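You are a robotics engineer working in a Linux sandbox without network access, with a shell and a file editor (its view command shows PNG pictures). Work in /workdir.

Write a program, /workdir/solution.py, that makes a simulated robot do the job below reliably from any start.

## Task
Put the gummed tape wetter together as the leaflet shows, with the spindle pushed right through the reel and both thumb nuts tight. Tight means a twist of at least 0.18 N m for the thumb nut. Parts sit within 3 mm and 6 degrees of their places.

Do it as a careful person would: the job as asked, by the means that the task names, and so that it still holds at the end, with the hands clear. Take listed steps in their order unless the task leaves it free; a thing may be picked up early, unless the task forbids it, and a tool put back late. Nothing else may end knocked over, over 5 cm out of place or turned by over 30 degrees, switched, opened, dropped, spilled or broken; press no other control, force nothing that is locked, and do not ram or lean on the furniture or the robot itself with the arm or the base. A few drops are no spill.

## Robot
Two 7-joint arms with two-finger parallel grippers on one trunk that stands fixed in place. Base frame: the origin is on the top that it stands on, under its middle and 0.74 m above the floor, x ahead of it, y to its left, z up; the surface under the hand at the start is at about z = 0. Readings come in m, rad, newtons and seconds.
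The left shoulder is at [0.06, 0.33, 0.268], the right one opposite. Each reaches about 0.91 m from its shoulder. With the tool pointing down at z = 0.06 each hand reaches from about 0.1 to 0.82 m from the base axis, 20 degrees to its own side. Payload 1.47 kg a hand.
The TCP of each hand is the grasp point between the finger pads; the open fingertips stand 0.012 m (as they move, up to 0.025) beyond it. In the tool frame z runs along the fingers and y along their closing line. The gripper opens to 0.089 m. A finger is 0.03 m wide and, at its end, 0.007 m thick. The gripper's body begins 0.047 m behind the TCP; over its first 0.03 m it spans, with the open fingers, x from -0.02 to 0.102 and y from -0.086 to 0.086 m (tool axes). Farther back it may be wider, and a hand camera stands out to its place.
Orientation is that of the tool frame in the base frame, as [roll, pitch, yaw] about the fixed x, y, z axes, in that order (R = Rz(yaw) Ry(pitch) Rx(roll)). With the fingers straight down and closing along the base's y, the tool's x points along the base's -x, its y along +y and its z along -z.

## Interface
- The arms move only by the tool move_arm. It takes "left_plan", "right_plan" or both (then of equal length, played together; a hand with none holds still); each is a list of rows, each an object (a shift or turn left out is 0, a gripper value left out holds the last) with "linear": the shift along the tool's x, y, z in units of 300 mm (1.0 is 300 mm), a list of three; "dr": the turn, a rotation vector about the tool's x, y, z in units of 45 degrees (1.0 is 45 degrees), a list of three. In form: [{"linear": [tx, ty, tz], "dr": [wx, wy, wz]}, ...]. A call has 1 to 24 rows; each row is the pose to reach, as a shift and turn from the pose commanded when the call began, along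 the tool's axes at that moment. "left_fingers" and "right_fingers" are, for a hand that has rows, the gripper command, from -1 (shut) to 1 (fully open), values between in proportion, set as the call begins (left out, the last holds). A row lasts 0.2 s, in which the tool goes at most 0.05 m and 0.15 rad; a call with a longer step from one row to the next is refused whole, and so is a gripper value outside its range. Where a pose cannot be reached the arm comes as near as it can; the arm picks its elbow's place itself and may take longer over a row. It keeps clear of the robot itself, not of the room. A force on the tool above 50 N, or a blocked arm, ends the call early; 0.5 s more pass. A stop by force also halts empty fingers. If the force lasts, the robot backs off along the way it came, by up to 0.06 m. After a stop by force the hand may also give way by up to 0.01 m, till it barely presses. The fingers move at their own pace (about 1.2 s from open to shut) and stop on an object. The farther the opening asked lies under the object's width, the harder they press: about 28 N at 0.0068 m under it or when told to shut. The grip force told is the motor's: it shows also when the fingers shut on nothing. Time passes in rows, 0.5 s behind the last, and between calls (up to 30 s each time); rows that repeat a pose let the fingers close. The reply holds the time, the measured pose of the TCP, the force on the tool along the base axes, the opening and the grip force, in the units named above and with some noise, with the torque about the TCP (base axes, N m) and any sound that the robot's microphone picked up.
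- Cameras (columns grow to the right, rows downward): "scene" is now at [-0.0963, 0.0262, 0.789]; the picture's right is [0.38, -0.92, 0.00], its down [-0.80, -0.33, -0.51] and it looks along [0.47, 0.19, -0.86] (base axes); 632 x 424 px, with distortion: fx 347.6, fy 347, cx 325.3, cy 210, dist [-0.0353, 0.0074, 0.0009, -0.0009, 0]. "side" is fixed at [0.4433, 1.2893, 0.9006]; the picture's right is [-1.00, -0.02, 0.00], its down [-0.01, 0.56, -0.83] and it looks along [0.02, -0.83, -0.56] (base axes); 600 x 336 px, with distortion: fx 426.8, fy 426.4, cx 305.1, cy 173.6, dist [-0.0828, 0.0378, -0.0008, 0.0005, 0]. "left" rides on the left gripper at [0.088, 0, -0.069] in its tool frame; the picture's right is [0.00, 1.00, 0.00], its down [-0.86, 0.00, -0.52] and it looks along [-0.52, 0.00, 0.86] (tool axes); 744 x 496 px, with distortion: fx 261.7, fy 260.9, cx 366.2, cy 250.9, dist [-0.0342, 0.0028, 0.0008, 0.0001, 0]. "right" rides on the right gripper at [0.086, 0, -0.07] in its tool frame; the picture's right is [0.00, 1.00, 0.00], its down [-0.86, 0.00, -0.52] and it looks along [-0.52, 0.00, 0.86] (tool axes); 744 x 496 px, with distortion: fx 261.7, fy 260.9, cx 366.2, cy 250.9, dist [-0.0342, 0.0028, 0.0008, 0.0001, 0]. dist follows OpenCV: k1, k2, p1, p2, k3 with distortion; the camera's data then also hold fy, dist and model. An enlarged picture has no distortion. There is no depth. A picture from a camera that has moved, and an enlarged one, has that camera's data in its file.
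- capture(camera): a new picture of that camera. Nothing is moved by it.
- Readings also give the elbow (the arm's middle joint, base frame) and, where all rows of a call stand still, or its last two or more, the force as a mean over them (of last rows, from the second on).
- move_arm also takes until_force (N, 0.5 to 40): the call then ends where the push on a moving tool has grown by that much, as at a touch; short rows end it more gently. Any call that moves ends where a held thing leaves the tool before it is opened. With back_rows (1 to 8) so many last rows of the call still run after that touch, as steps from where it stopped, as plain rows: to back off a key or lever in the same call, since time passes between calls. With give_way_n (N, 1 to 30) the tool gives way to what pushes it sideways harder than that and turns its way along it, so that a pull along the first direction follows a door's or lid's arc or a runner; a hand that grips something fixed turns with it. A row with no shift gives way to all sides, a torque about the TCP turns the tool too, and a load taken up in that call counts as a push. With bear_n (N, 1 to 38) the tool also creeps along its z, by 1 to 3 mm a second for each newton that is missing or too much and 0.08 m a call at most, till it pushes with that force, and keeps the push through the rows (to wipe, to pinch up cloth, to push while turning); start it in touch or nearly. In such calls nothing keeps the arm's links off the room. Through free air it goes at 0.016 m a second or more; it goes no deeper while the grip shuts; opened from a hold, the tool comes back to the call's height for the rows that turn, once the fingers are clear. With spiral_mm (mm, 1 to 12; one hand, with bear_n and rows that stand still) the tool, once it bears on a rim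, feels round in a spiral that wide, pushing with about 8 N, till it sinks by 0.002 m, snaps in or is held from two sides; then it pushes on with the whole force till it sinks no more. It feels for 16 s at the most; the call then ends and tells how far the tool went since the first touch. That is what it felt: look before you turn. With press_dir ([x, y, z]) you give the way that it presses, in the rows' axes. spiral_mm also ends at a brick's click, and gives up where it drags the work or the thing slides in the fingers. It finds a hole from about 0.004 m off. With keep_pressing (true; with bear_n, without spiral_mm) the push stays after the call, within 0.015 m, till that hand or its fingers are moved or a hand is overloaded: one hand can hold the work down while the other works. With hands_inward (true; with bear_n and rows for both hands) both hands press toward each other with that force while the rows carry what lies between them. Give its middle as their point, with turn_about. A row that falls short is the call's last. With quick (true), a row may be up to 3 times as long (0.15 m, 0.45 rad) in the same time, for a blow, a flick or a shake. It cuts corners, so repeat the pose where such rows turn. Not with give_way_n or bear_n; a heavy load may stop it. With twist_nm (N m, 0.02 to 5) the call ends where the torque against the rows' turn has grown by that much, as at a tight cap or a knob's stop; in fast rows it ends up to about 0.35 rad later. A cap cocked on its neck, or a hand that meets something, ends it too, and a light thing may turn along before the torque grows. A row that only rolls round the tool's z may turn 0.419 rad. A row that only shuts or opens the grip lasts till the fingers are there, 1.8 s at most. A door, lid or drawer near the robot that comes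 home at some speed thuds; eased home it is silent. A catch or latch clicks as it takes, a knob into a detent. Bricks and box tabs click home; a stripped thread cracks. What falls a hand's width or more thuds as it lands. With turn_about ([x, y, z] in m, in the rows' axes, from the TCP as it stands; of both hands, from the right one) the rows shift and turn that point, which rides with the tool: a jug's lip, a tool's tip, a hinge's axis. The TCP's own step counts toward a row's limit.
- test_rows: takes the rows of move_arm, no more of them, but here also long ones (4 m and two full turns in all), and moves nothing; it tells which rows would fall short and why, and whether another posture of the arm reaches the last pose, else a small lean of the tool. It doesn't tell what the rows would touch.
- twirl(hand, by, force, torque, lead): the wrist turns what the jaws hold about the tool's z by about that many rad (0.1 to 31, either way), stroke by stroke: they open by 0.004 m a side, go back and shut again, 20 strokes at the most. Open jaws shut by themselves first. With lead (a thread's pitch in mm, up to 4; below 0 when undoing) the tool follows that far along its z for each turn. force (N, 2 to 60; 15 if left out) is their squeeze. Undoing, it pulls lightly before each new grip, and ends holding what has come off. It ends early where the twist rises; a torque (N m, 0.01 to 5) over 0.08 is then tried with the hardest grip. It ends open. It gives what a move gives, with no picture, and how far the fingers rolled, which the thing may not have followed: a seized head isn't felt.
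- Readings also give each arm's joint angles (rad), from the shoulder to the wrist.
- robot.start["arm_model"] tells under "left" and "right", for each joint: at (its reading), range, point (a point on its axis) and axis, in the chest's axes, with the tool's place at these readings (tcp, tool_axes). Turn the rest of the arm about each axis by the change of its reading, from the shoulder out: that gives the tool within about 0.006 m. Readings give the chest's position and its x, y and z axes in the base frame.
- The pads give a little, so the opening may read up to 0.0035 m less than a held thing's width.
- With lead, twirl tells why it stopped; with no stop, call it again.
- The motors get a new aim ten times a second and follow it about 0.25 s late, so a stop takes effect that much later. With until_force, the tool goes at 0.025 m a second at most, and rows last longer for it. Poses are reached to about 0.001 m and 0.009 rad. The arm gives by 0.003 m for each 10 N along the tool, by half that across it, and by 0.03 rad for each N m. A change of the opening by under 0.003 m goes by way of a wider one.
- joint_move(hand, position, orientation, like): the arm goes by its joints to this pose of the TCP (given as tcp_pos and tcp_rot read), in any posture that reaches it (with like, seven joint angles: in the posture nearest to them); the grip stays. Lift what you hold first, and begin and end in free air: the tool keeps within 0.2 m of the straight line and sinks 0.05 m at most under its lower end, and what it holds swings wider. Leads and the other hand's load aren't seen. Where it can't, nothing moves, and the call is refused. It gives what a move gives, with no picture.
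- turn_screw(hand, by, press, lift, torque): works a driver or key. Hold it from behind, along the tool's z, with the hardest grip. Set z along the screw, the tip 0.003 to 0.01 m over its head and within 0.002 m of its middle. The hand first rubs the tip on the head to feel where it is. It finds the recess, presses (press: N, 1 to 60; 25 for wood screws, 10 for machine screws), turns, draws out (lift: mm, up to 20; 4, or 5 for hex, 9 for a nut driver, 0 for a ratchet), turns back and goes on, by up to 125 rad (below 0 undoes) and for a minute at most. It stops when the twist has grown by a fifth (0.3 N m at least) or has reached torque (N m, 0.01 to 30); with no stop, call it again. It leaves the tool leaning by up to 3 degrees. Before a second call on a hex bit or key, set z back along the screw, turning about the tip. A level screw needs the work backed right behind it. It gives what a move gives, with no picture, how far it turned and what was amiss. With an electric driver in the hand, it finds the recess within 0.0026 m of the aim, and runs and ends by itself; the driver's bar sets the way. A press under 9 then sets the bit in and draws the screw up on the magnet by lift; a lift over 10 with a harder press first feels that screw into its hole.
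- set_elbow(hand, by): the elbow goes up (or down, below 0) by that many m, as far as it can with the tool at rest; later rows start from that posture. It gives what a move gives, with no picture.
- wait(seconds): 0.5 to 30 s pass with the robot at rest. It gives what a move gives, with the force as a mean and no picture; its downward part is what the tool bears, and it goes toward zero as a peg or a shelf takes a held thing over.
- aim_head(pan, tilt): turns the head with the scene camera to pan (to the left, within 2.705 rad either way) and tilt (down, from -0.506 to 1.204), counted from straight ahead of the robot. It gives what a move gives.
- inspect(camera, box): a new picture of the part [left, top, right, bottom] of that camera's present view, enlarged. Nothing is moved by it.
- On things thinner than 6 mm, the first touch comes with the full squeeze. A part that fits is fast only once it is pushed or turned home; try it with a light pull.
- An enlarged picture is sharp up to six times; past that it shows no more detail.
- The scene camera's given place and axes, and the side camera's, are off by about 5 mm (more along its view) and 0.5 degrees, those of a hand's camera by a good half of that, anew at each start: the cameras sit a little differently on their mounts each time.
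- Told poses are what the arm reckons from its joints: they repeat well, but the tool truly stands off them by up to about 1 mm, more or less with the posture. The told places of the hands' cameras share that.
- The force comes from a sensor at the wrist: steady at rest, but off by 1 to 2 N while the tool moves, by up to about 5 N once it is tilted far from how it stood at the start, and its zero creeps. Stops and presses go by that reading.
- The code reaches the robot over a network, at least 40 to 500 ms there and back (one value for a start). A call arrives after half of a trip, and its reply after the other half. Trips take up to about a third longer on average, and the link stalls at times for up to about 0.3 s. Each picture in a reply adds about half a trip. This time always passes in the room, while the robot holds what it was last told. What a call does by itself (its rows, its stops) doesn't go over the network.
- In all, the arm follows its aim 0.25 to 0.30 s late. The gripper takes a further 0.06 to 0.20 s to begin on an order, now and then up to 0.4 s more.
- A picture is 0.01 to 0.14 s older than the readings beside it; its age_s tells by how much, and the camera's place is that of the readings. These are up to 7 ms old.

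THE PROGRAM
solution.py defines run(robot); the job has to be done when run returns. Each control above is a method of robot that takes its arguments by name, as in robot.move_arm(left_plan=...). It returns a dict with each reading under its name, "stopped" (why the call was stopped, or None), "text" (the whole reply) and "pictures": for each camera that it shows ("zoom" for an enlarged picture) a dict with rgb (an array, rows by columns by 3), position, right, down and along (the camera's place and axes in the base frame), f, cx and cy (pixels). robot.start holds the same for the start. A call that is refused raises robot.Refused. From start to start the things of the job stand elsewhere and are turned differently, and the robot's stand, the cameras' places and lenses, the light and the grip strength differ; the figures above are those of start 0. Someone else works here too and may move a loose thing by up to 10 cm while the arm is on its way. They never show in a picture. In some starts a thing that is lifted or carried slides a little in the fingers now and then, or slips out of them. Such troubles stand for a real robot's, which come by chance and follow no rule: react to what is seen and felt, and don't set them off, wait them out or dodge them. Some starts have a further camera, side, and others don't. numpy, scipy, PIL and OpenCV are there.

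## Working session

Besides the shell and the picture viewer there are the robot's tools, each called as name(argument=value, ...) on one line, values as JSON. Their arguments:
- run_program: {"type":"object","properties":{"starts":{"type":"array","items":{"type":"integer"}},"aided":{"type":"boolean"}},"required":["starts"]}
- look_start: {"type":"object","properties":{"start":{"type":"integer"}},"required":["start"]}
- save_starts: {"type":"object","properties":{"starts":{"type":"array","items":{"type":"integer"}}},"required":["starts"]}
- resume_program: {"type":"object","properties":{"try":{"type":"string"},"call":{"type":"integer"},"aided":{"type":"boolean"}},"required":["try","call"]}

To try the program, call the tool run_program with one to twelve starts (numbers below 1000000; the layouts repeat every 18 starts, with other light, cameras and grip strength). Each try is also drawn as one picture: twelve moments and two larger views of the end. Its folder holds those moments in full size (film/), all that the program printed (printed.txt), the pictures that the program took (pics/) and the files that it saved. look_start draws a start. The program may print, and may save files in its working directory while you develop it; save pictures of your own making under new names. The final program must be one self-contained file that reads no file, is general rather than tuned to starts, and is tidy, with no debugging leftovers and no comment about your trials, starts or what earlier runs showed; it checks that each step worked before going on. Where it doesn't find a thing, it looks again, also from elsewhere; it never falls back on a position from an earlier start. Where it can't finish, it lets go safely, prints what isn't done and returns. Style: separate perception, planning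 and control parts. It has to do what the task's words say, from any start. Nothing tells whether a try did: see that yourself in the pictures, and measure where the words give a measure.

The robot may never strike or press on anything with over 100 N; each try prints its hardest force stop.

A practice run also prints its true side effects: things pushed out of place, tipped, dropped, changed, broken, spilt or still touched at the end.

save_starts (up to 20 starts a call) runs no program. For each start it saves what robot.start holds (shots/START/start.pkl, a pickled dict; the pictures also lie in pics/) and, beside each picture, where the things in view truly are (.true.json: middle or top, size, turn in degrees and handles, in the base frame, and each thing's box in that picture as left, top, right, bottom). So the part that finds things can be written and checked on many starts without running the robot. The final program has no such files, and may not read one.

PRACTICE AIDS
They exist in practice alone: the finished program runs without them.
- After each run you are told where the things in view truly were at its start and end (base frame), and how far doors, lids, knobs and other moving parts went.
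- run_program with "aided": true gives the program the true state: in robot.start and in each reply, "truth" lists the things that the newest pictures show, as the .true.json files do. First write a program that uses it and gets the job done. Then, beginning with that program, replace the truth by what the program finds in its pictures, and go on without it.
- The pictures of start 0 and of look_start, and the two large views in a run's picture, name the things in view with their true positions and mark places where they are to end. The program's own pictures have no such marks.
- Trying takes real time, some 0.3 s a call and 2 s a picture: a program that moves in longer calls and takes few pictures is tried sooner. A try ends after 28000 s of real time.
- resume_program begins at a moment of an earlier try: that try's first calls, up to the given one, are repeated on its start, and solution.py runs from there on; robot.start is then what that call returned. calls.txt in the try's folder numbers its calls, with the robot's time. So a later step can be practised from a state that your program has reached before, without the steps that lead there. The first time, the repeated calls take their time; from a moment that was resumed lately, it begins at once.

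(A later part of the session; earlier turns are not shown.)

View /workdir/runs/026_start62/film.png

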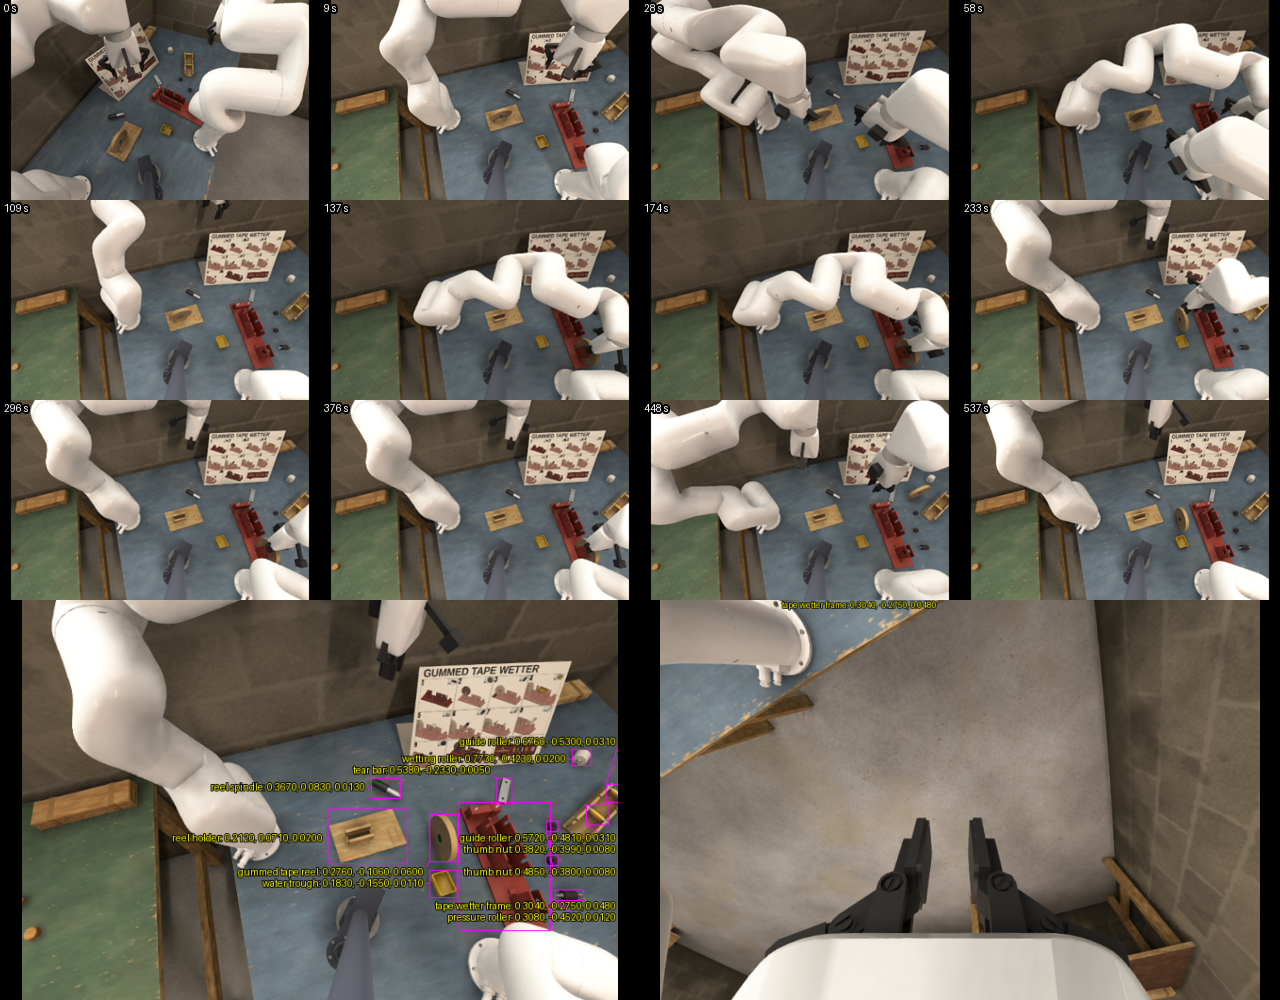

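```bash
cd /workdir; sed -n '1,/^== reel/p' runs/026_start62/log.txt | cut -c1-330 | grep -v joint_move; grep -h "mount" runs/026*/log.txt | cut -c1-200; python dev/mont.py 2>&1 | head -3; cat dev/mont.py
```

```text
  stock from 11 pics, 1055 cells: gone [] new [('frame', 307, -277, -11, 37), ('leaflet', 663, -76, -5, -56)] missing ['reel holder', 'roller rack', 'reel', 'trough', 'spindle', 'tear bar', 'wetting roller', 'pressure roller', 'guide roller', 'thumb nut']
  [40] fit1 frame sup 0.85 len 11.142 at [ 0.304 -0.275 -0.011] d [-1.2  4.2  0.1] [ 0.1 -0.   0.2] mount [-0.8 -4.1  6.3] [ 0.34 -0.24 -0.12]
  [47] fit2 frame sup 0.77 len 11.514 at [ 0.305 -0.275 -0.011] d [ 0.7 -1.   0. ] [ 0.   0.  -0.1] mount [ 3.4 -2.   1.4] [0.07 0.22 0.08]
  stock from 17 pics, 1055 cells: gone [] new [('reel holder', 211, 70, -2, -45), ('roller rack', 590, -491, -7, 155), ('reel', 194, 89, 57, -45), ('trough', 182, -155, 1, 45), ('spindle', 368, 83, 0, 177), ('tear bar', 538, -233, -7, 93), ('wetting roller', 768, -423, 15, -106), ('pressure roller', 308, -452, 1, 29), ('guide ro
== reel left 15.4 
  [43] fit1 frame sup 0.83 len 10.557 at [0.51  0.117 0.   ] d [-2.3 -2.3  0. ] [-0.1 -0.1 -0. ] mount [ 0.1 -0.3  0.2] [-0.44 -0.16 -0.08]
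  [52] fit2 frame sup 0.81 len 11.781 at [0.51  0.118 0.   ] d [-0.4 -0.1  0. ] [-0.  0.  0.] mount [0.1 0.5 3.5] [-0.3   0.03  0.03]
  [404] t=730.6 move_arm right n=7 p=[0.391, 0.0264, 0.086] w=0.0256 F=[-1.0, -1.8, 0.0] ['stopped in row 6 (right hand): the torque grew by the amount asked; the commanded pose is now the measured on
  [496] t=883.1 move_arm right n=7 p=[0.4384, -0.0128, 0.0872] w=0.0252 F=[-1.0, 0.1, 0.1] ['stopped in row 6 (right hand): the torque grew by the amount asked; the commanded pose is now the measured 
  [43] fit1 frame sup 0.78 len 11.520 at [0.387 0.043 0.001] d [ 1.3  1.5 -0. ] [-0.  -0.   0.2] mount [ 1.2 -1.2 -4.7] [-0.13  0.   -0.  ]
  [50] fit2 frame sup 0.73 len 11.922 at [0.386 0.042 0.001] d [ 1.3 -0.  -0. ] [0.  0.  0.3] mount [ 0.3 -0.5 -5.3] [ 0.08 -0.01 -0.02]
  [358] t=634.9 move_arm right n=6 p=[0.2619, -0.0409, 0.0873] w=0.026 F=[-0.2, 0.4, 0.1] ['stopped in row 6 (right hand): the torque grew by the amount asked; the commanded pose is now the measured o
  [449] t=773.2 move_arm right n=7 p=[0.306, -0.0847, 0.0883] w=0.026 F=[-0.7, -2.0, 0.4] ['stopped in row 5 (right hand): the torque grew by the amount asked; the commanded pose is now the measured o
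  [40] fit1 frame sup 0.81 len 11.367 at [ 0.392 -0.126 -0.002] d [-1.6 -0.2 -0. ] [-0.  -0.1  0.5] mount [ 0.6 -1.4 -4.6] [-0.16  0.36  0.24]
  [47] fit2 frame sup 0.84 len 11.247 at [ 0.393 -0.125 -0.002] d [-0.4  1.3  0. ] [-0.  -0.  -0.1] mount [5.7 0.8 2.3] [-0.08 -0.14 -0.17]
  [371] t=699.8 move_arm right n=7 p=[0.4858, -0.2426, 0.0858] w=0.0251 F=[-0.6, 0.3, 1.2] ['stopped in row 5 (right hand): the torque grew by the amount asked; the commanded pose is now the measured 
  [482] t=880.4 move_arm left n=7 p=[0.5246, -0.1957, 0.0853] w=0.0251 F=[0.6, -0.6, 0.9] ['stopped in row 5 (left hand): the torque grew by the amount asked; the commanded pose is now the measured on
  [38] fit1 frame sup 0.82 len 11.301 at [ 0.457 -0.151  0.001] d [ 0.9  1.2 -0. ] [ 0.1 -0.1  0.1] mount [-3.2 -0.7 -3.1] [-0.01  0.04  0.07]
  [45] fit2 frame sup 0.84 len 11.790 at [ 0.458 -0.149  0.001] d [-0.4  1.6 -0. ] [ 0.1  0.  -0. ] mount [-0.3  1.1  3. ] [-0.06  0.2   0.12]
  [339] t=718.1 move_arm right n=7 p=[0.5549, -0.2643, 0.0885] w=0.0253 F=[-0.9, -0.1, 0.6] ['stopped in row 5 (right hand): the torque grew by the amount asked; the commanded pose is now the measured
  [428] t=877.4 move_arm right n=7 p=[0.5923, -0.2151, 0.0881] w=0.0253 F=[-0.7, -0.4, 0.4] ['stopped in row 5 (right hand): the torque grew by the amount asked; the commanded pose is now the measured
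  [40] fit1 frame sup 0.78 len 10.689 at [ 0.4    0.202 -0.   ] d [-1.7 -0.6 -0. ] [ 0. -0. -0.] mount [ 2.1 -0.2 -3.5] [0.01 0.21 0.09]
  [47] fit2 frame sup 0.80 len 11.868 at [ 0.399  0.202 -0.   ] d [ 0.5 -1.1  0. ] [-0.1 -0.   0.1] mount [-1.8 -1.7  2.4] [-0.11 -0.09 -0.  ]
  [359] t=625.0 move_arm right n=6 p=[0.2735, 0.1191, 0.0879] w=0.0259 F=[-1.7, -0.5, 0.3] ['stopped in row 3 (right hand): the torque grew by the amount asked; the commanded pose is now the measured 
  [446] t=769.5 move_arm left n=6 p=[0.3183, 0.0761, 0.0874] w=0.0259 F=[0.2, 0.0, -0.4] ['stopped in row 5 (left hand): the torque grew by the amount asked; the commanded pose is now the measured one
  [40] fit1 frame sup 0.85 len 11.142 at [ 0.304 -0.275 -0.011] d [-1.2  4.2  0.1] [ 0.1 -0.   0.2] mount [-0.8 -4.1  6.3] [ 0.34 -0.24 -0.12]
  [47] fit2 frame sup 0.77 len 11.514 at [ 0.305 -0.275 -0.011] d [ 0.7 -1.   0. ] [ 0.   0.  -0.1] mount [ 3.4 -2.   1.4] [0.07 0.22 0.08]
  [41] fit1 frame sup 0.81 len 11.790 at [0.364 0.124 0.001] d [-1.8  2.5 -0. ] [ 0.1 -0.2  0.1] mount [-0.1 -0.7 -3.4] [0.12 0.17 0.1 ]
  [52] fit2 frame sup 0.81 len 11.928 at [0.366 0.124 0.001] d [ 0.9 -1.1  0. ] [ 0.2 -0.1 -0.4] mount [-0.4 -0.7 -0.5] [-0.08  0.07  0.1 ]
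  [359] t=664.9 move_arm right n=7 p=[0.4937, 0.201, 0.0875] w=0.0253 F=[0.4, -0.1, -0.2] ['stopped in row 5 (right hand): the torque grew by the amount asked; the commanded pose is now the measured o
  [454] t=821.1 move_arm right n=7 p=[0.4511, 0.2467, 0.088] w=0.0253 F=[-0.3, -0.4, -0.9] ['stopped in row 2 (right hand): the torque grew by the amount asked; the commanded pose is now the measured 
  [42] fit1 frame sup 0.77 len 10.563 at [0.43  0.146 0.   ] d [-1.6 -0.7  0. ] [ 0.2 -0.1  0.3] mount [1.3 1.  1.4] [ 0.13 -0.07 -0.  ]
  [49] fit2 frame sup 0.80 len 11.739 at [0.429 0.147 0.   ] d [ 0.  -0.8 -0. ] [0.  0.1 0. ] mount [1.1 4.  0.7] [-0.08 -0.01 -0.01]
  [328] t=567.3 move_arm right n=6 p=[0.3076, 0.0588, 0.0873] w=0.0256 F=[0.7, -0.7, -0.2] ['stopped in row 2 (right hand): the torque grew by the amount asked; the commanded pose is now the measured 
  [447] t=776.1 move_arm left n=7 p=[0.3536, 0.0167, 0.0874] w=0.0252 F=[-1.2, 1.1, 1.5] ['stopped in row 6 (left hand): the torque grew by the amount asked; the commanded pose is now the measured one
  [41] fit1 frame sup 0.80 len 11.211 at [ 0.39  -0.197  0.004] d [ 4.1  2.5 -0. ] [ 0.2 -0.1 -0.1] mount [ 3.3 -0.2 -8.4] [0.05 0.19 0.07]
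  [48] fit2 frame sup 0.84 len 11.778 at [ 0.389 -0.196  0.004] d [-1.2  0.4 -0. ] [ 0.1 -0.1  0. ] mount [-0.5  0.9 -1.7] [-0.4  -0.2  -0.11]
  [327] t=538.9 move_arm right n=7 p=[0.4775, -0.3168, 0.0907] w=0.0252 F=[-0.9, 0.2, 1.4] ['stopped in row 5 (right hand): the torque grew by the amount asked; the commanded pose is now the measured 
  [429] t=696.3 move_arm right n=7 p=[0.5191, -0.2706, 0.0908] w=0.0252 F=[-1.0, 0.2, 1.1] ['stopped in row 5 (right hand): the torque grew by the amount asked; the commanded pose is now the measured 
  [41] fit1 frame sup 0.79 len 10.587 at [ 0.442  0.182 -0.001] d [-3.4 -1.4 -0. ] [ 0.  -0.1  0. ] mount [ 2.2 -0.6  0.8] [-0.11  0.04 -0.02]
  [48] fit2 frame sup 0.86 len 11.730 at [ 0.443  0.183 -0.001] d [-1.2  0.5 -0. ] [-0.1 -0.   0.1] mount [0.4 2.4 0.3] [-0.29  0.16  0.09]
  [350] t=755.1 move_arm right n=7 p=[0.3165, 0.1018, 0.0864] w=0.026 F=[-1.3, -0.4, 0.2] ['stopped in row 5 (right hand): the torque grew by the amount asked; the commanded pose is now the measured o
  [444] t=936.0 move_arm right n=7 p=[0.3602, 0.0579, 0.0857] w=0.0252 F=[-0.1, 2.9, -0.2] ['stopped in row 6 (right hand): the torque grew by the amount asked; the commanded pose is now the measured 
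  [47] fit1 frame sup 0.84 len 10.707 at [ 0.408  0.141 -0.003] d [-0.5  0.3  0. ] [ 0.2 -0.1 -0. ] mount [ 0.2 -1.6 -2.2] [-0.27  0.07  0.05]
  [54] fit2 frame sup 0.84 len 11.757 at [ 0.407  0.142 -0.003] d [ 0.3 -1.5 -0. ] [ 0.1  0.  -0.1] mount [-0.3  3.4  2. ] [-0.3   0.06  0.05]
  [288] t=508.2 move_arm right n=7 p=[0.281, 0.0642, 0.0841] w=0.0253 F=[0.2, 0.3, 0.3] ['stopped in row 5 (right hand): the torque grew by the amount asked; the commanded pose is now the measured one
  [316] t=552.2 move_arm right n=7 p=[0.2804, 0.0632, 0.0842] w=0.0253 F=[0.9, -0.5, 0.8] ['stopped in row 5 (right hand): the torque grew by the amount asked; the commanded pose is now the measured o
  [348] t=602.2 move_arm right n=7 p=[0.2799, 0.0631, 0.0843] w=0.0259 F=[0.2, 0.2, 0.0] ['stopped in row 3 (right hand): the torque grew by the amount asked; the commanded pose is now the measured on
  [368] t=630.2 move_arm right n=7 p=[0.2801, 0.0635, 0.0844] w=0.0256 F=[-0.4, -0.3, 0.5] ['stopped in row 5 (right hand): the torque grew by the amount asked; the commanded pose is now the measured 
  [426] t=729.0 move_arm left n=7 p=[0.3227, 0.0177, 0.0845] w=0.0253 F=[0.6, -0.4, 0.0] ['stopped in row 6 (left hand): the torque grew by the amount asked; the commanded pose is now the measured one
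  [438] t=745.1 move_arm left n=7 p=[0.323, 0.018, 0.0845] w=0.0253 F=[-0.1, -0.3, -0.3] ['stopped in row 7 (left hand): the torque grew by the amount asked; the commanded pose is now the measured one
  [494] t=804.1 move_arm left n=7 p=[0.3226, 0.018, 0.0844] w=0.0256 F=[-0.6, -0.1, -0.4] ['stopped in row 6 (left hand): the torque grew by the amount asked; the commanded pose is now the measured on
  [510] t=827.3 move_arm left n=7 p=[0.3226, 0.0174, 0.0848] w=0.0248 F=[-0.8, -0.5, -0.1] ['stopped in row 6 (left hand): the torque grew by the amount asked; the commanded pose is now the measured o
  [531] t=851.9 move_arm left n=7 p=[0.323, 0.0178, 0.0844] w=0.0256 F=[-0.2, -0.5, -0.1] ['stopped in row 7 (left hand): the torque grew by the amount asked; the commanded pose is now the measured on
  [563] t=906.1 move_arm left n=7 p=[0.323, 0.0179, 0.0846] w=0.0253 F=[-1.1, 2.0, 2.0] ['stopped in row 6 (left hand): the torque grew by the amount asked; the commanded pose is now the measured one'
  [40] fit1 frame sup 0.84 len 11.859 at [ 0.346 -0.218  0.003] d [ 1.5  0.2 -0. ] [-0.3  0.  -0.4] mount [ 1.7  0.7 -5.6] [-0.1   0.05 -0.02]
  [47] fit2 frame sup 0.82 len 11.841 at [ 0.347 -0.217  0.003] d [0.2 0.5 0. ] [ 0.3 -0.   0.3] mount [-0.1 -1.   2.1] [0.09 0.01 0.02]
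  [442] t=922.0 move_arm right n=7 p=[0.4452, -0.3313, 0.0894] w=0.0256 F=[0.2, 0.5, 0.3] ['stopped in row 5 (right hand): the torque grew by the amount asked; the commanded pose is now the measured o
  [532] t=1068.9 move_arm right n=7 p=[0.4834, -0.2819, 0.0898] w=0.0253 F=[1.2, 0.5, 0.0] ['stopped in row 6 (right hand): the torque grew by the amount asked; the commanded pose is now the measured 
Traceback (most recent call last):
  File "/workdir/dev/mont.py", line 3, in <module>
    a=sys.argv[1:]; out=a.pop(0); cols=int(a.pop(0)); rot=False; sc=1; gam=1
import sys,cv2,numpy as np
# mont.py out cols [-r] [-s scale] files
a=sys.argv[1:]; out=a.pop(0); cols=int(a.pop(0)); rot=False; sc=1; gam=1
while a[0].startswith('-'):
    o=a.pop(0)
    if o=='-r': rot=True
    if o=='-s': sc=float(a.pop(0))
    if o=='-g': gam=float(a.pop(0))
ims=[cv2.imread(f) for f in a]
if rot: ims=[cv2.rotate(i,cv2.ROTATE_180) for i in ims]
H,W=ims[0].shape[:2]; H=int(H*sc); W=int(W*sc)
ims=[cv2.resize(i,(W,H),interpolation=cv2.INTER_AREA if sc<1 else cv2.INTER_CUBIC) for i in ims]
if gam!=1: ims=[(255*(i/255.)**gam).astype(np.uint8) for i in ims]
for i,f in zip(ims,a): cv2.putText(i,f.split('/')[-1][:-4],(4,14),0,0.45,(0,255,255),1)
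while len(ims)%cols: ims.append(np.zeros_like(ims[0]))
cv2.imwrite(out,np.vstack([np.hstack(ims[i:i+cols]) for i in range(0,len(ims),cols)]))
```

```bash
cd /workdir; for n in 56 61 63 65 59; do echo "-- $n"; grep -B9 -A3 "felt in" runs/026_start$n/log.txt | cut -c1-170 | grep -v "n=1 \|n=2 "; done; grep -B3 -A10 "cannot be taken" runs/026_start59/log.txt runs/026_start61/log.txt | cut -c17-260 | grep -v joint_move
```

```text
-- 56
  [119] fit28 trough sup 0.84 len 0.390 at [0.359 0.014 0.104] d [-0.1  0.  -0.2] [-0.1  0.   0. ]
  [119] fit29 trough sup 0.83 len 0.390 at [0.359 0.014 0.104] d [-0.1  0.1 -0.2] [-0.2  0.   0. ]
  [119] fit30 trough sup 0.66 len 0.357 at [0.364 0.01  0.113] d [-0.2 -6.7  8.3] [-11.9   0.   -0.1]
  [119] fit31 frame sup 0.80 len 4.872 at [0.387 0.043 0.001] d [0.1 0.  0.1] [-0.1  0.   0. ]
  [122] t=218.7 move_arm left n=24 p=[0.3597, 0.0158, 0.0502] w=0.056 F=[-0.2, 0.1, 0.1] ["stopped in row 22 (left hand): the force on the tool changed by as much as was 
   short 7.1 True
  [123] t=223.9 move_arm left n=3 p=[0.3586, 0.0138, 0.0438] w=0.056 F=[-0.1, 0.5, 0.2] ['the left tool went since the first touch: [-0.0017, -0.0012, -0.006]', 'stopped 
Setback (felt in): trough 0.7
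  [125] t=226.9 move_arm left n=7 p=[0.3586, 0.0138, 0.1522] w=0.064 F=[-0.1, 0.1, -0.9] 
  [127] fit32 frame sup 0.82 len 4.320 at [0.387 0.043 0.001] d [ 0.  -0.1 -0.1] [ 0.   0.  -0.1]
-- 61
  [107] fit28 trough sup 0.90 len 0.356 at [0.372 0.174 0.104] d [-0.   0.6 -0.3] [ 0.2  0.  -0. ]
  [107] fit29 frame sup 0.85 len 4.899 at [0.4   0.201 0.   ] d [-0.1  0.1  0.1] [-0. -0. -0.]
  [111] t=203.4 move_arm left n=24 p=[0.3715, 0.1753, 0.0497] w=0.0559 F=[-0.5, -0.8, 1.2] ["stopped in row 21 (left hand): the force on the tool changed by as much as wa
   short 6.2 True
  [112] t=208.5 move_arm left n=3 p=[0.3701, 0.1741, 0.0436] w=0.0559 F=[-0.4, 0.0, 0.9] ['the left tool went since the first touch: [-0.0016, -0.0009, -0.0058]', 'stoppe
Setback (felt in): trough 0.1
  [114] t=212.4 move_arm left n=7 p=[0.37, 0.1742, 0.1522] w=0.0641 F=[-0.1, -0.7, 0.1] 
  [116] fit30 frame sup 0.83 len 4.317 at [ 0.4    0.201 -0.   ] d [ 0.  -0.1 -0.1] [ 0.1  0.  -0. ]
-- 63
  [129] fit34 trough sup 0.77 len 0.355 at [0.394 0.151 0.107] d [-0.1 -1.2  1.2] [-4.3  0.  -0.1]
  [129] fit35 trough sup 0.78 len 0.355 at [0.394 0.151 0.107] d [-0.1 -1.4  1.4] [-4.5  0.1 -0. ]
  [129] fit36 frame sup 0.82 len 4.848 at [0.366 0.123 0.001] d [ 0.2 -0.1  0. ] [-0.1  0.1 -0. ]
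  [133] t=245.5 move_arm right n=24 p=[0.3958, 0.1505, 0.0499] w=0.056 F=[-0.4, -0.3, 0.2] ["stopped in row 22 (right hand): the force on the tool changed by as much as w
   short 7.2 True
  [134] t=250.5 move_arm right n=3 p=[0.394, 0.1493, 0.044] w=0.056 F=[-0.8, 0.3, 0.4] ['the right tool went since the first touch: [-0.0019, -0.0017, -0.0057]', 'stopped
Setback (felt in): trough 1.3
  [136] t=253.9 move_arm right n=7 p=[0.3936, 0.1486, 0.1525] w=0.064 F=[0.1, 0.1, -0.6] 
  [138] fit37 frame sup 0.82 len 4.221 at [0.366 0.123 0.001] d [-0.3 -0.3  0.2] [-0.1 -0.   0. ]
-- 65
  [115] fit28 trough sup 0.87 len 0.353 at [ 0.419 -0.223  0.107] d [ 0.1 -0.4  0.2] [-0.1 -0.   0.1]
  [115] fit29 frame sup 0.84 len 4.845 at [ 0.39  -0.197  0.004] d [-0.2  0.  -0. ] [0. 0. 0.]
  [119] t=209.4 move_arm left n=24 p=[0.4206, -0.2235, 0.0532] w=0.056 F=[-0.2, 0.6, 1.1] ["stopped in row 20 (left hand): the force on the tool changed by as much as was
   short 6.8 True
  [120] t=214.8 move_arm left n=3 p=[0.4184, -0.2223, 0.0472] w=0.056 F=[0.2, 0.4, 1.0] ['the left tool went since the first touch: [-0.0024, 0.0016, -0.0059]', 'stopped 
Setback (felt in): trough 0.8
  [122] t=217.9 move_arm left n=7 p=[0.4179, -0.2218, 0.1561] w=0.0641 F=[0.0, 0.1, -0.4] 
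  [124] fit30 frame sup 0.85 len 4.344 at [ 0.39  -0.197  0.004] d [-0.  -0.  -0.1] [ 0.   0.  -0.1]
-- 59
  [249] fit68 tear bar sup 0.95 len 0.243 at [ 0.574 -0.239  0.106] d [0.8 0.2 0.1] [ 0.7  0.  -0. ]
  [249] fit69 frame sup 0.85 len 3.492 at [ 0.458 -0.15   0.001] d [ 0.1 -0.4  0.1] [-0.1 -0.2 -0.1]
  [252] fit70 tear bar sup 0.96 len 0.273 at [ 0.574 -0.24   0.078] d [ 0.3  0.1 -0.3] [-0.1  0.  -0.1]
  [252] fit71 frame sup 0.92 len 2.550 at [ 0.457 -0.15   0.001] d [-0.1 -0.2  0.1] [ 0.  -0.   0.1]
  [254] t=549.2 move_arm right n=15 p=[0.5749, -0.2403, 0.091] w=0.024 F=[-0.4, 0.3, -0.5] ["stopped in row 8 (right hand): the force on the tool changed by as much as wa
   short 12.5 True
  [255] t=561.2 move_arm right n=3 p=[0.5744, -0.2395, 0.0764] w=0.024 F=[-0.3, -0.1, 0.6] ['the right tool went since the first touch: [-0.0008, 0.0005, -0.0003]', 'stop
Setback (felt in): tear bar -2.1
  [257] t=564.5 move_arm right n=5 p=[0.5746, -0.2392, 0.1274] w=0.032 F=[-0.1, 0.3, -0.1] 
  [259] fit72 frame sup 0.85 len 2.901 at [ 0.458 -0.15   0.001] d [ 0.2  0.2 -0. ] [ 0. -0. -0.]
/log.txt-  [186] t=389.8 move_arm right n=5 p=[0.4514, -0.143, 0.1481] w=0.0259 F=[-0.2, -0.2, -0.1] 
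/log.txt-  [188] fit54 frame sup 0.84 len 4.038 at [ 0.458 -0.15   0.001] d [ 0.3 -0.1 -0.2] [0. 0. 0.]
/log.txt-  [188] fit55 guide roller sup 0.92 len 0.230 at [ 0.449 -0.142  0.061] d [-0.2  0.1  0.4] [0.  0.  0.2]
/log.txt:Setback: the guide roller cannot be taken where it seems to be.
/log.txt-  stock from 5 pics, 172 cells: gone [] new [('guide roller', 620, -413, 32, 143)] missing []
/log.txt-== guide roller right 14.7 
/log.txt-  [199] t=449.0 move_arm right n=1 p=[0.6205, -0.4122, 0.1404] w=0.032 F=[0.3, 0.0, 0.0] 
/log.txt-  [200] fit56 guide roller sup 0.92 len 0.323 at [ 0.62  -0.412  0.032] d [ 0.3 -0.2  0.1] [ 0.  -0.  -0.2]
/log.txt-  [201] t=451.1 move_arm right n=3 p=[0.6201, -0.4122, 0.0854] w=0.032 F=[0.1, -0.4, 0.2] 

/log.txt-  [237] t=429.5 move_arm left n=5 p=[0.334, 0.1384, 0.1464] w=0.0259 F=[-0.5, -0.9, -0.2] 
/log.txt-  [239] fit76 frame sup 0.81 len 4.548 at [0.4   0.201 0.   ] d [ 0.4 -0.3 -0.1] [-0. -0.  0.]
/log.txt-  [239] fit77 guide roller sup 0.91 len 0.245 at [0.334 0.136 0.06 ] d [-0.4  0.5  0.5] [ 0.1  0.  -0. ]
/log.txt:Setback: the tear bar cannot be taken where it seems to be.
/log.txt-  stock from 5 pics, 167 cells: gone [] new [('tear bar', 183, 274, 4, 16)] missing []
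/log.txt-== tear bar right 19.4 
/log.txt-  [251] t=460.3 move_arm right n=1 p=[0.1866, 0.2612, 0.1175] w=0.0377 F=[-0.8, -0.2, 0.2] 
/log.txt-  [252] fit78 tear bar sup 0.94 len 0.310 at [0.182 0.274 0.004] d [-0.4  0.1  0. ] [-0.3  0.   0.4]
```

```bash
cd /workdir; grep -hE "twists|stroke" runs/026_start70/log.txt | cut -c1-200 | tr '\n' ';' | cut -c1-1800; echo; grep -h "twists" runs/026*/log.txt | cut -c1-180; for n in 54 58 61 78; do echo "-- $n"; grep -B4 -A3 "slipped" runs/026_start$n/log.txt | cut -c1-200 | grep -v "wait\|n=1 "; done
```

```text
   strokes -0.0 2.4000000000000004;   stroke 1.3 -0.02 True;   stroke 1.9 0.03 False;   stroke 4.3 0.06 False;   stroke 6.7 0.04 False;   stroke 9.1 0.06 False;   stroke 11.5 0.06 False;   stroke 12.8 -0.04 True;   stroke 13.4 0.08 False;   stroke 15.8 0.06 False;   stroke 18.2 0.07 False;   stroke 20.6 0.03 False;   stroke 23.0 0.02 False;   stroke 25.4 0.02 False;   stroke 25.7 0.01 True;   stroke 26.4 0.01 False;   stroke 28.8 0.02 False;   stroke 31.2 0.00 False;   stroke 32.3 -0.05 True;   twists [0.2  0.29 0.17 0.29];   strokes -1.6 0.8;   stroke 1.4 0.03 True;   stroke 2.0 0.11 False;   stroke 4.2 0.01 True;   stroke 6.6 0.10 True;   stroke 8.9 0.07 True;   stroke 9.8 0.11 False;   stroke 11.6 -0.02 True;   stroke 12.3 0.09 False;   stroke 14.7 0.02 False;   stroke 16.1 0.01 True;   stroke 17.9 0.11 False;   stroke 19.8 -0.01 True;   stroke 20.4 0.07 False;   stroke 22.8 -0.01 False;   stroke 25.2 0.04 False;   stroke 27.6 0.02 False;   stroke 30.1 0.03 False;   stroke 32.5 0.03 False;   stroke 33.8 -0.11 True;   twists [0.34 0.23 0.16 0.18 0.41];

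   twists [0.17 0.2  0.17 0.11 0.24 0.37 0.32]
   twists [0.18 0.15 0.25 0.31 0.34]
   twists [0.17 0.27 0.35 0.32]
   twists [0.12 0.29 0.19 0.07 0.31]
   twists [ 0.05  0.18  0.18  0.24  0.2   0.11  0.04  0.15  0.2   0.12 -0.02  0.15  0.25  0.17  0.01  0.16  0.24  0.15  0.28]
   twists [ 0.06  0.15  0.23  0.21  0.18  0.11  0.13  0.26  0.13  0.11  0.09  0.25  0.13  0.1  -0.    0.26  0.18  0.09  0.1   0.11  0.03  0.25]
   twists [0.07 0.23 0.35 0.27 0.26 0.17 0.15 0.32]
   twists [0.13 0.04 0.14 0.26 0.3  0.29]
   twists [0.18 0.3  0.37]
   twists [0.2  0.24 0.25 0.17 0.26 0.33]
   twists [0.12 0.1  0.18 0.24 0.32 0.31]
   twists [0.1  0.22 0.32 0.25 0.18 0.09 0.22 0.25 0.22 0.14 0.18 0.23]
   twists [0.13 0.13 0.11 0.25 0.3  0.31]
   twists [0.21 0.15 0.13 0.22 0.34 0.23 0.2  0.06 0.34]
   twists [0.19 0.23 0.22 0.4  0.35]
   twists [0.17 0.11 0.21 0.3  0.37]
   twists [0.21 0.26 0.2  0.12 0.32 0.29]
   twists [0.16 0.14 0.17 0.23 0.28 0.3 ]
   twists [0.2  0.29 0.17 0.29]
   twists [0.34 0.23 0.16 0.18 0.41]
   twists [0.21 0.28 0.14 0.14 0.22 0.39]
   twists [0.08 0.28 0.32]
-- 54
  [82] t=158.3 move_arm left n=6 p=[0.6992, 0.3182, 0.1239] w=0.0 F=[0.1, -0.3, -0.2] ['stopped in row 6 (left hand): the held thing left the tool; the commanded pose is now the measured one']
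Setback: the spindle has slipped out of the fingers.
  [87] t=165.9 joint_move left n=0 p=[0.5392, 0.3304, 0.2198] w=0.0319 F=[-0.1, 0.0, 0.2] 
  [89] t=169.8 joint_move left n=0 p=[0.4943, 0.5331, 0.2194] w=0.0319 F=[0.1, -0.1, 0.1] 
  [91] t=173.0 joint_move left n=0 p=[0.4949, 0.1271, 0.22] w=0.0319 F=[0.0, 0.3, 0.0] 
--
  [271] t=501.0 move_arm left n=6 p=[0.3233, 0.2359, 0.1178] w=0.0 F=[0.6, 0.3, 0.0] ['stopped in row 6 (left hand): the held thing left the tool; the commanded pose is now the measured one']
Setback: the tear bar has slipped out of the fingers.
  [276] t=508.9 joint_move left n=0 p=[0.42, 0.3302, 0.22] w=0.0319 F=[0.4, 0.1, 0.0] 
  [278] t=513.8 joint_move left n=0 p=[0.2775, 0.4315, 0.2198] w=0.0319 F=[0.1, -0.2, -0.3] 
  [280] t=517.9 joint_move left n=0 p=[0.2138, 0.1458, 0.22] w=0.0319 F=[0.4, 0.2, -0.1] 
--
  [292] t=538.2 joint_move right n=0 p=[0.324, 0.2366, 0.1906] w=0.0232 F=[0.0, 0.0, -0.1] ['heard: thud']
  [293] t=539.3 joint_move right n=0 p=[0.3407, 0.2157, 0.1927] w=0.0 F=[2.0, -1.6, 0.6] ['stopped (right hand): the held thing left the tool; the commanded pose is now the measured one']
Setback: the tear bar has slipped out of the fingers.
  [298] t=547.9 joint_move right n=0 p=[0.4122, -0.1763, 0.4913] w=0.0319 F=[-0.4, -0.1, 0.0] 
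  [299] t=551.0 joint_move left n=0 p=[0.214, 0.1464, 0.22] w=0.0319 F=[0.3, 0.2, 0.2] 
  stock from 3 pics, 167 cells: gone [] new [('tear bar', 325, 233, 4, 72)] missing []
-- 58
  [109] t=234.4 joint_move left n=0 p=[0.3368, -0.2844, 0.09] w=0.045 F=[0.3, -0.1, 0.0] 
  [110] t=238.2 move_arm left n=24 p=[0.3365, -0.284, 0.0508] w=0.0 F=[0.3, -0.3, 0.2] ['stopped in row 15 (left hand): the held thing left the tool; the commanded pose is now the measured one']
Setback: the trough has slipped out of the fingers.
  [115] t=247.3 joint_move left n=0 p=[0.3381, -0.2832, 0.1393] w=0.0527 F=[0.5, -0.4, 0.3] 
  [116] t=250.9 joint_move left n=0 p=[0.4766, 0.1493, 0.4527] w=0.0527 F=[0.3, -0.4, 0.6] 
  [117] t=253.2 joint_move right n=0 p=[0.2775, -0.2271, 0.2193] w=0.0329 F=[0.4, 0.4, 0.4] 
-- 61
  [150] t=267.0 move_arm right n=7 p=[0.1391, 0.2008, 0.1225] w=0.0235 F=[-0.1, -0.1, 0.0] 
  [151] t=268.4 joint_move right n=0 p=[0.1394, 0.2009, 0.1225] w=0.0 F=[-0.3, -0.2, 0.2] ['heard: thud', 'stopped (right hand): the held thing left the tool; the commanded pose is now the measured on
Setback: the pressure roller has slipped out of the fingers.
  [156] t=276.3 joint_move right n=0 p=[0.3981, -0.1577, 0.3984] w=0.0319 F=[-0.6, 0.0, 0.4] 
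  [157] t=279.8 joint_move left n=0 p=[0.1225, 0.0986, 0.2206] w=0.0641 F=[-0.2, -0.6, 0.4] 
  [159] t=282.8 joint_move left n=0 p=[0.2778, 0.2295, 0.2202] w=0.0641 F=[-0.6, -0.7, 0.0] 
-- 78
  [111] t=266.7 move_arm left n=7 p=[0.3549, 0.2402, 0.1263] w=0.0248 F=[0.2, -0.1, -0.6] 
  [112] t=269.7 joint_move left n=0 p=[0.3553, 0.2394, 0.2999] w=0.0 F=[-0.1, -0.2, -0.4] ['heard: thud', 'stopped (left hand): the held thing left the tool; the commanded pose is now the measured one
Setback: the spindle has slipped out of the fingers.
  [117] t=278.6 joint_move left n=0 p=[0.2141, 0.1456, 0.2197] w=0.0328 F=[-0.1, -0.1, -0.2] 
  [119] t=282.7 joint_move left n=0 p=[0.2775, 0.2287, 0.22] w=0.0328 F=[-0.2, -0.3, -0.1] 
  stock from 4 pics, 125 cells: gone [] new [('spindle', 437, 196, 14, 163)] missing []
--
  [330] t=729.4 joint_move right n=0 p=[0.2192, -0.4452, 0.1405] w=0.024 F=[0.3, 0.3, 0.1] 
  [331] t=731.6 joint_move right n=0 p=[0.4685, -0.3017, 0.1329] w=0.0 F=[-0.3, 0.1, 0.7] ['heard: thud', 'stopped (right hand): the held thing left the tool; the commanded pose is now the measured on
Setback: the tear bar has slipped out of the fingers.
  [336] t=738.9 joint_move right n=0 p=[0.4954, -0.5338, 0.2199] w=0.032 F=[-0.2, 0.0, 0.6] 
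  [338] t=742.0 joint_move right n=0 p=[0.5396, -0.3296, 0.2198] w=0.032 F=[-0.5, 0.0, 0.6] 
  [340] t=746.8 joint_move right n=0 p=[0.3006, -0.3302, 0.2199] w=0.032 F=[0.0, 0.2, 0.5] 
```

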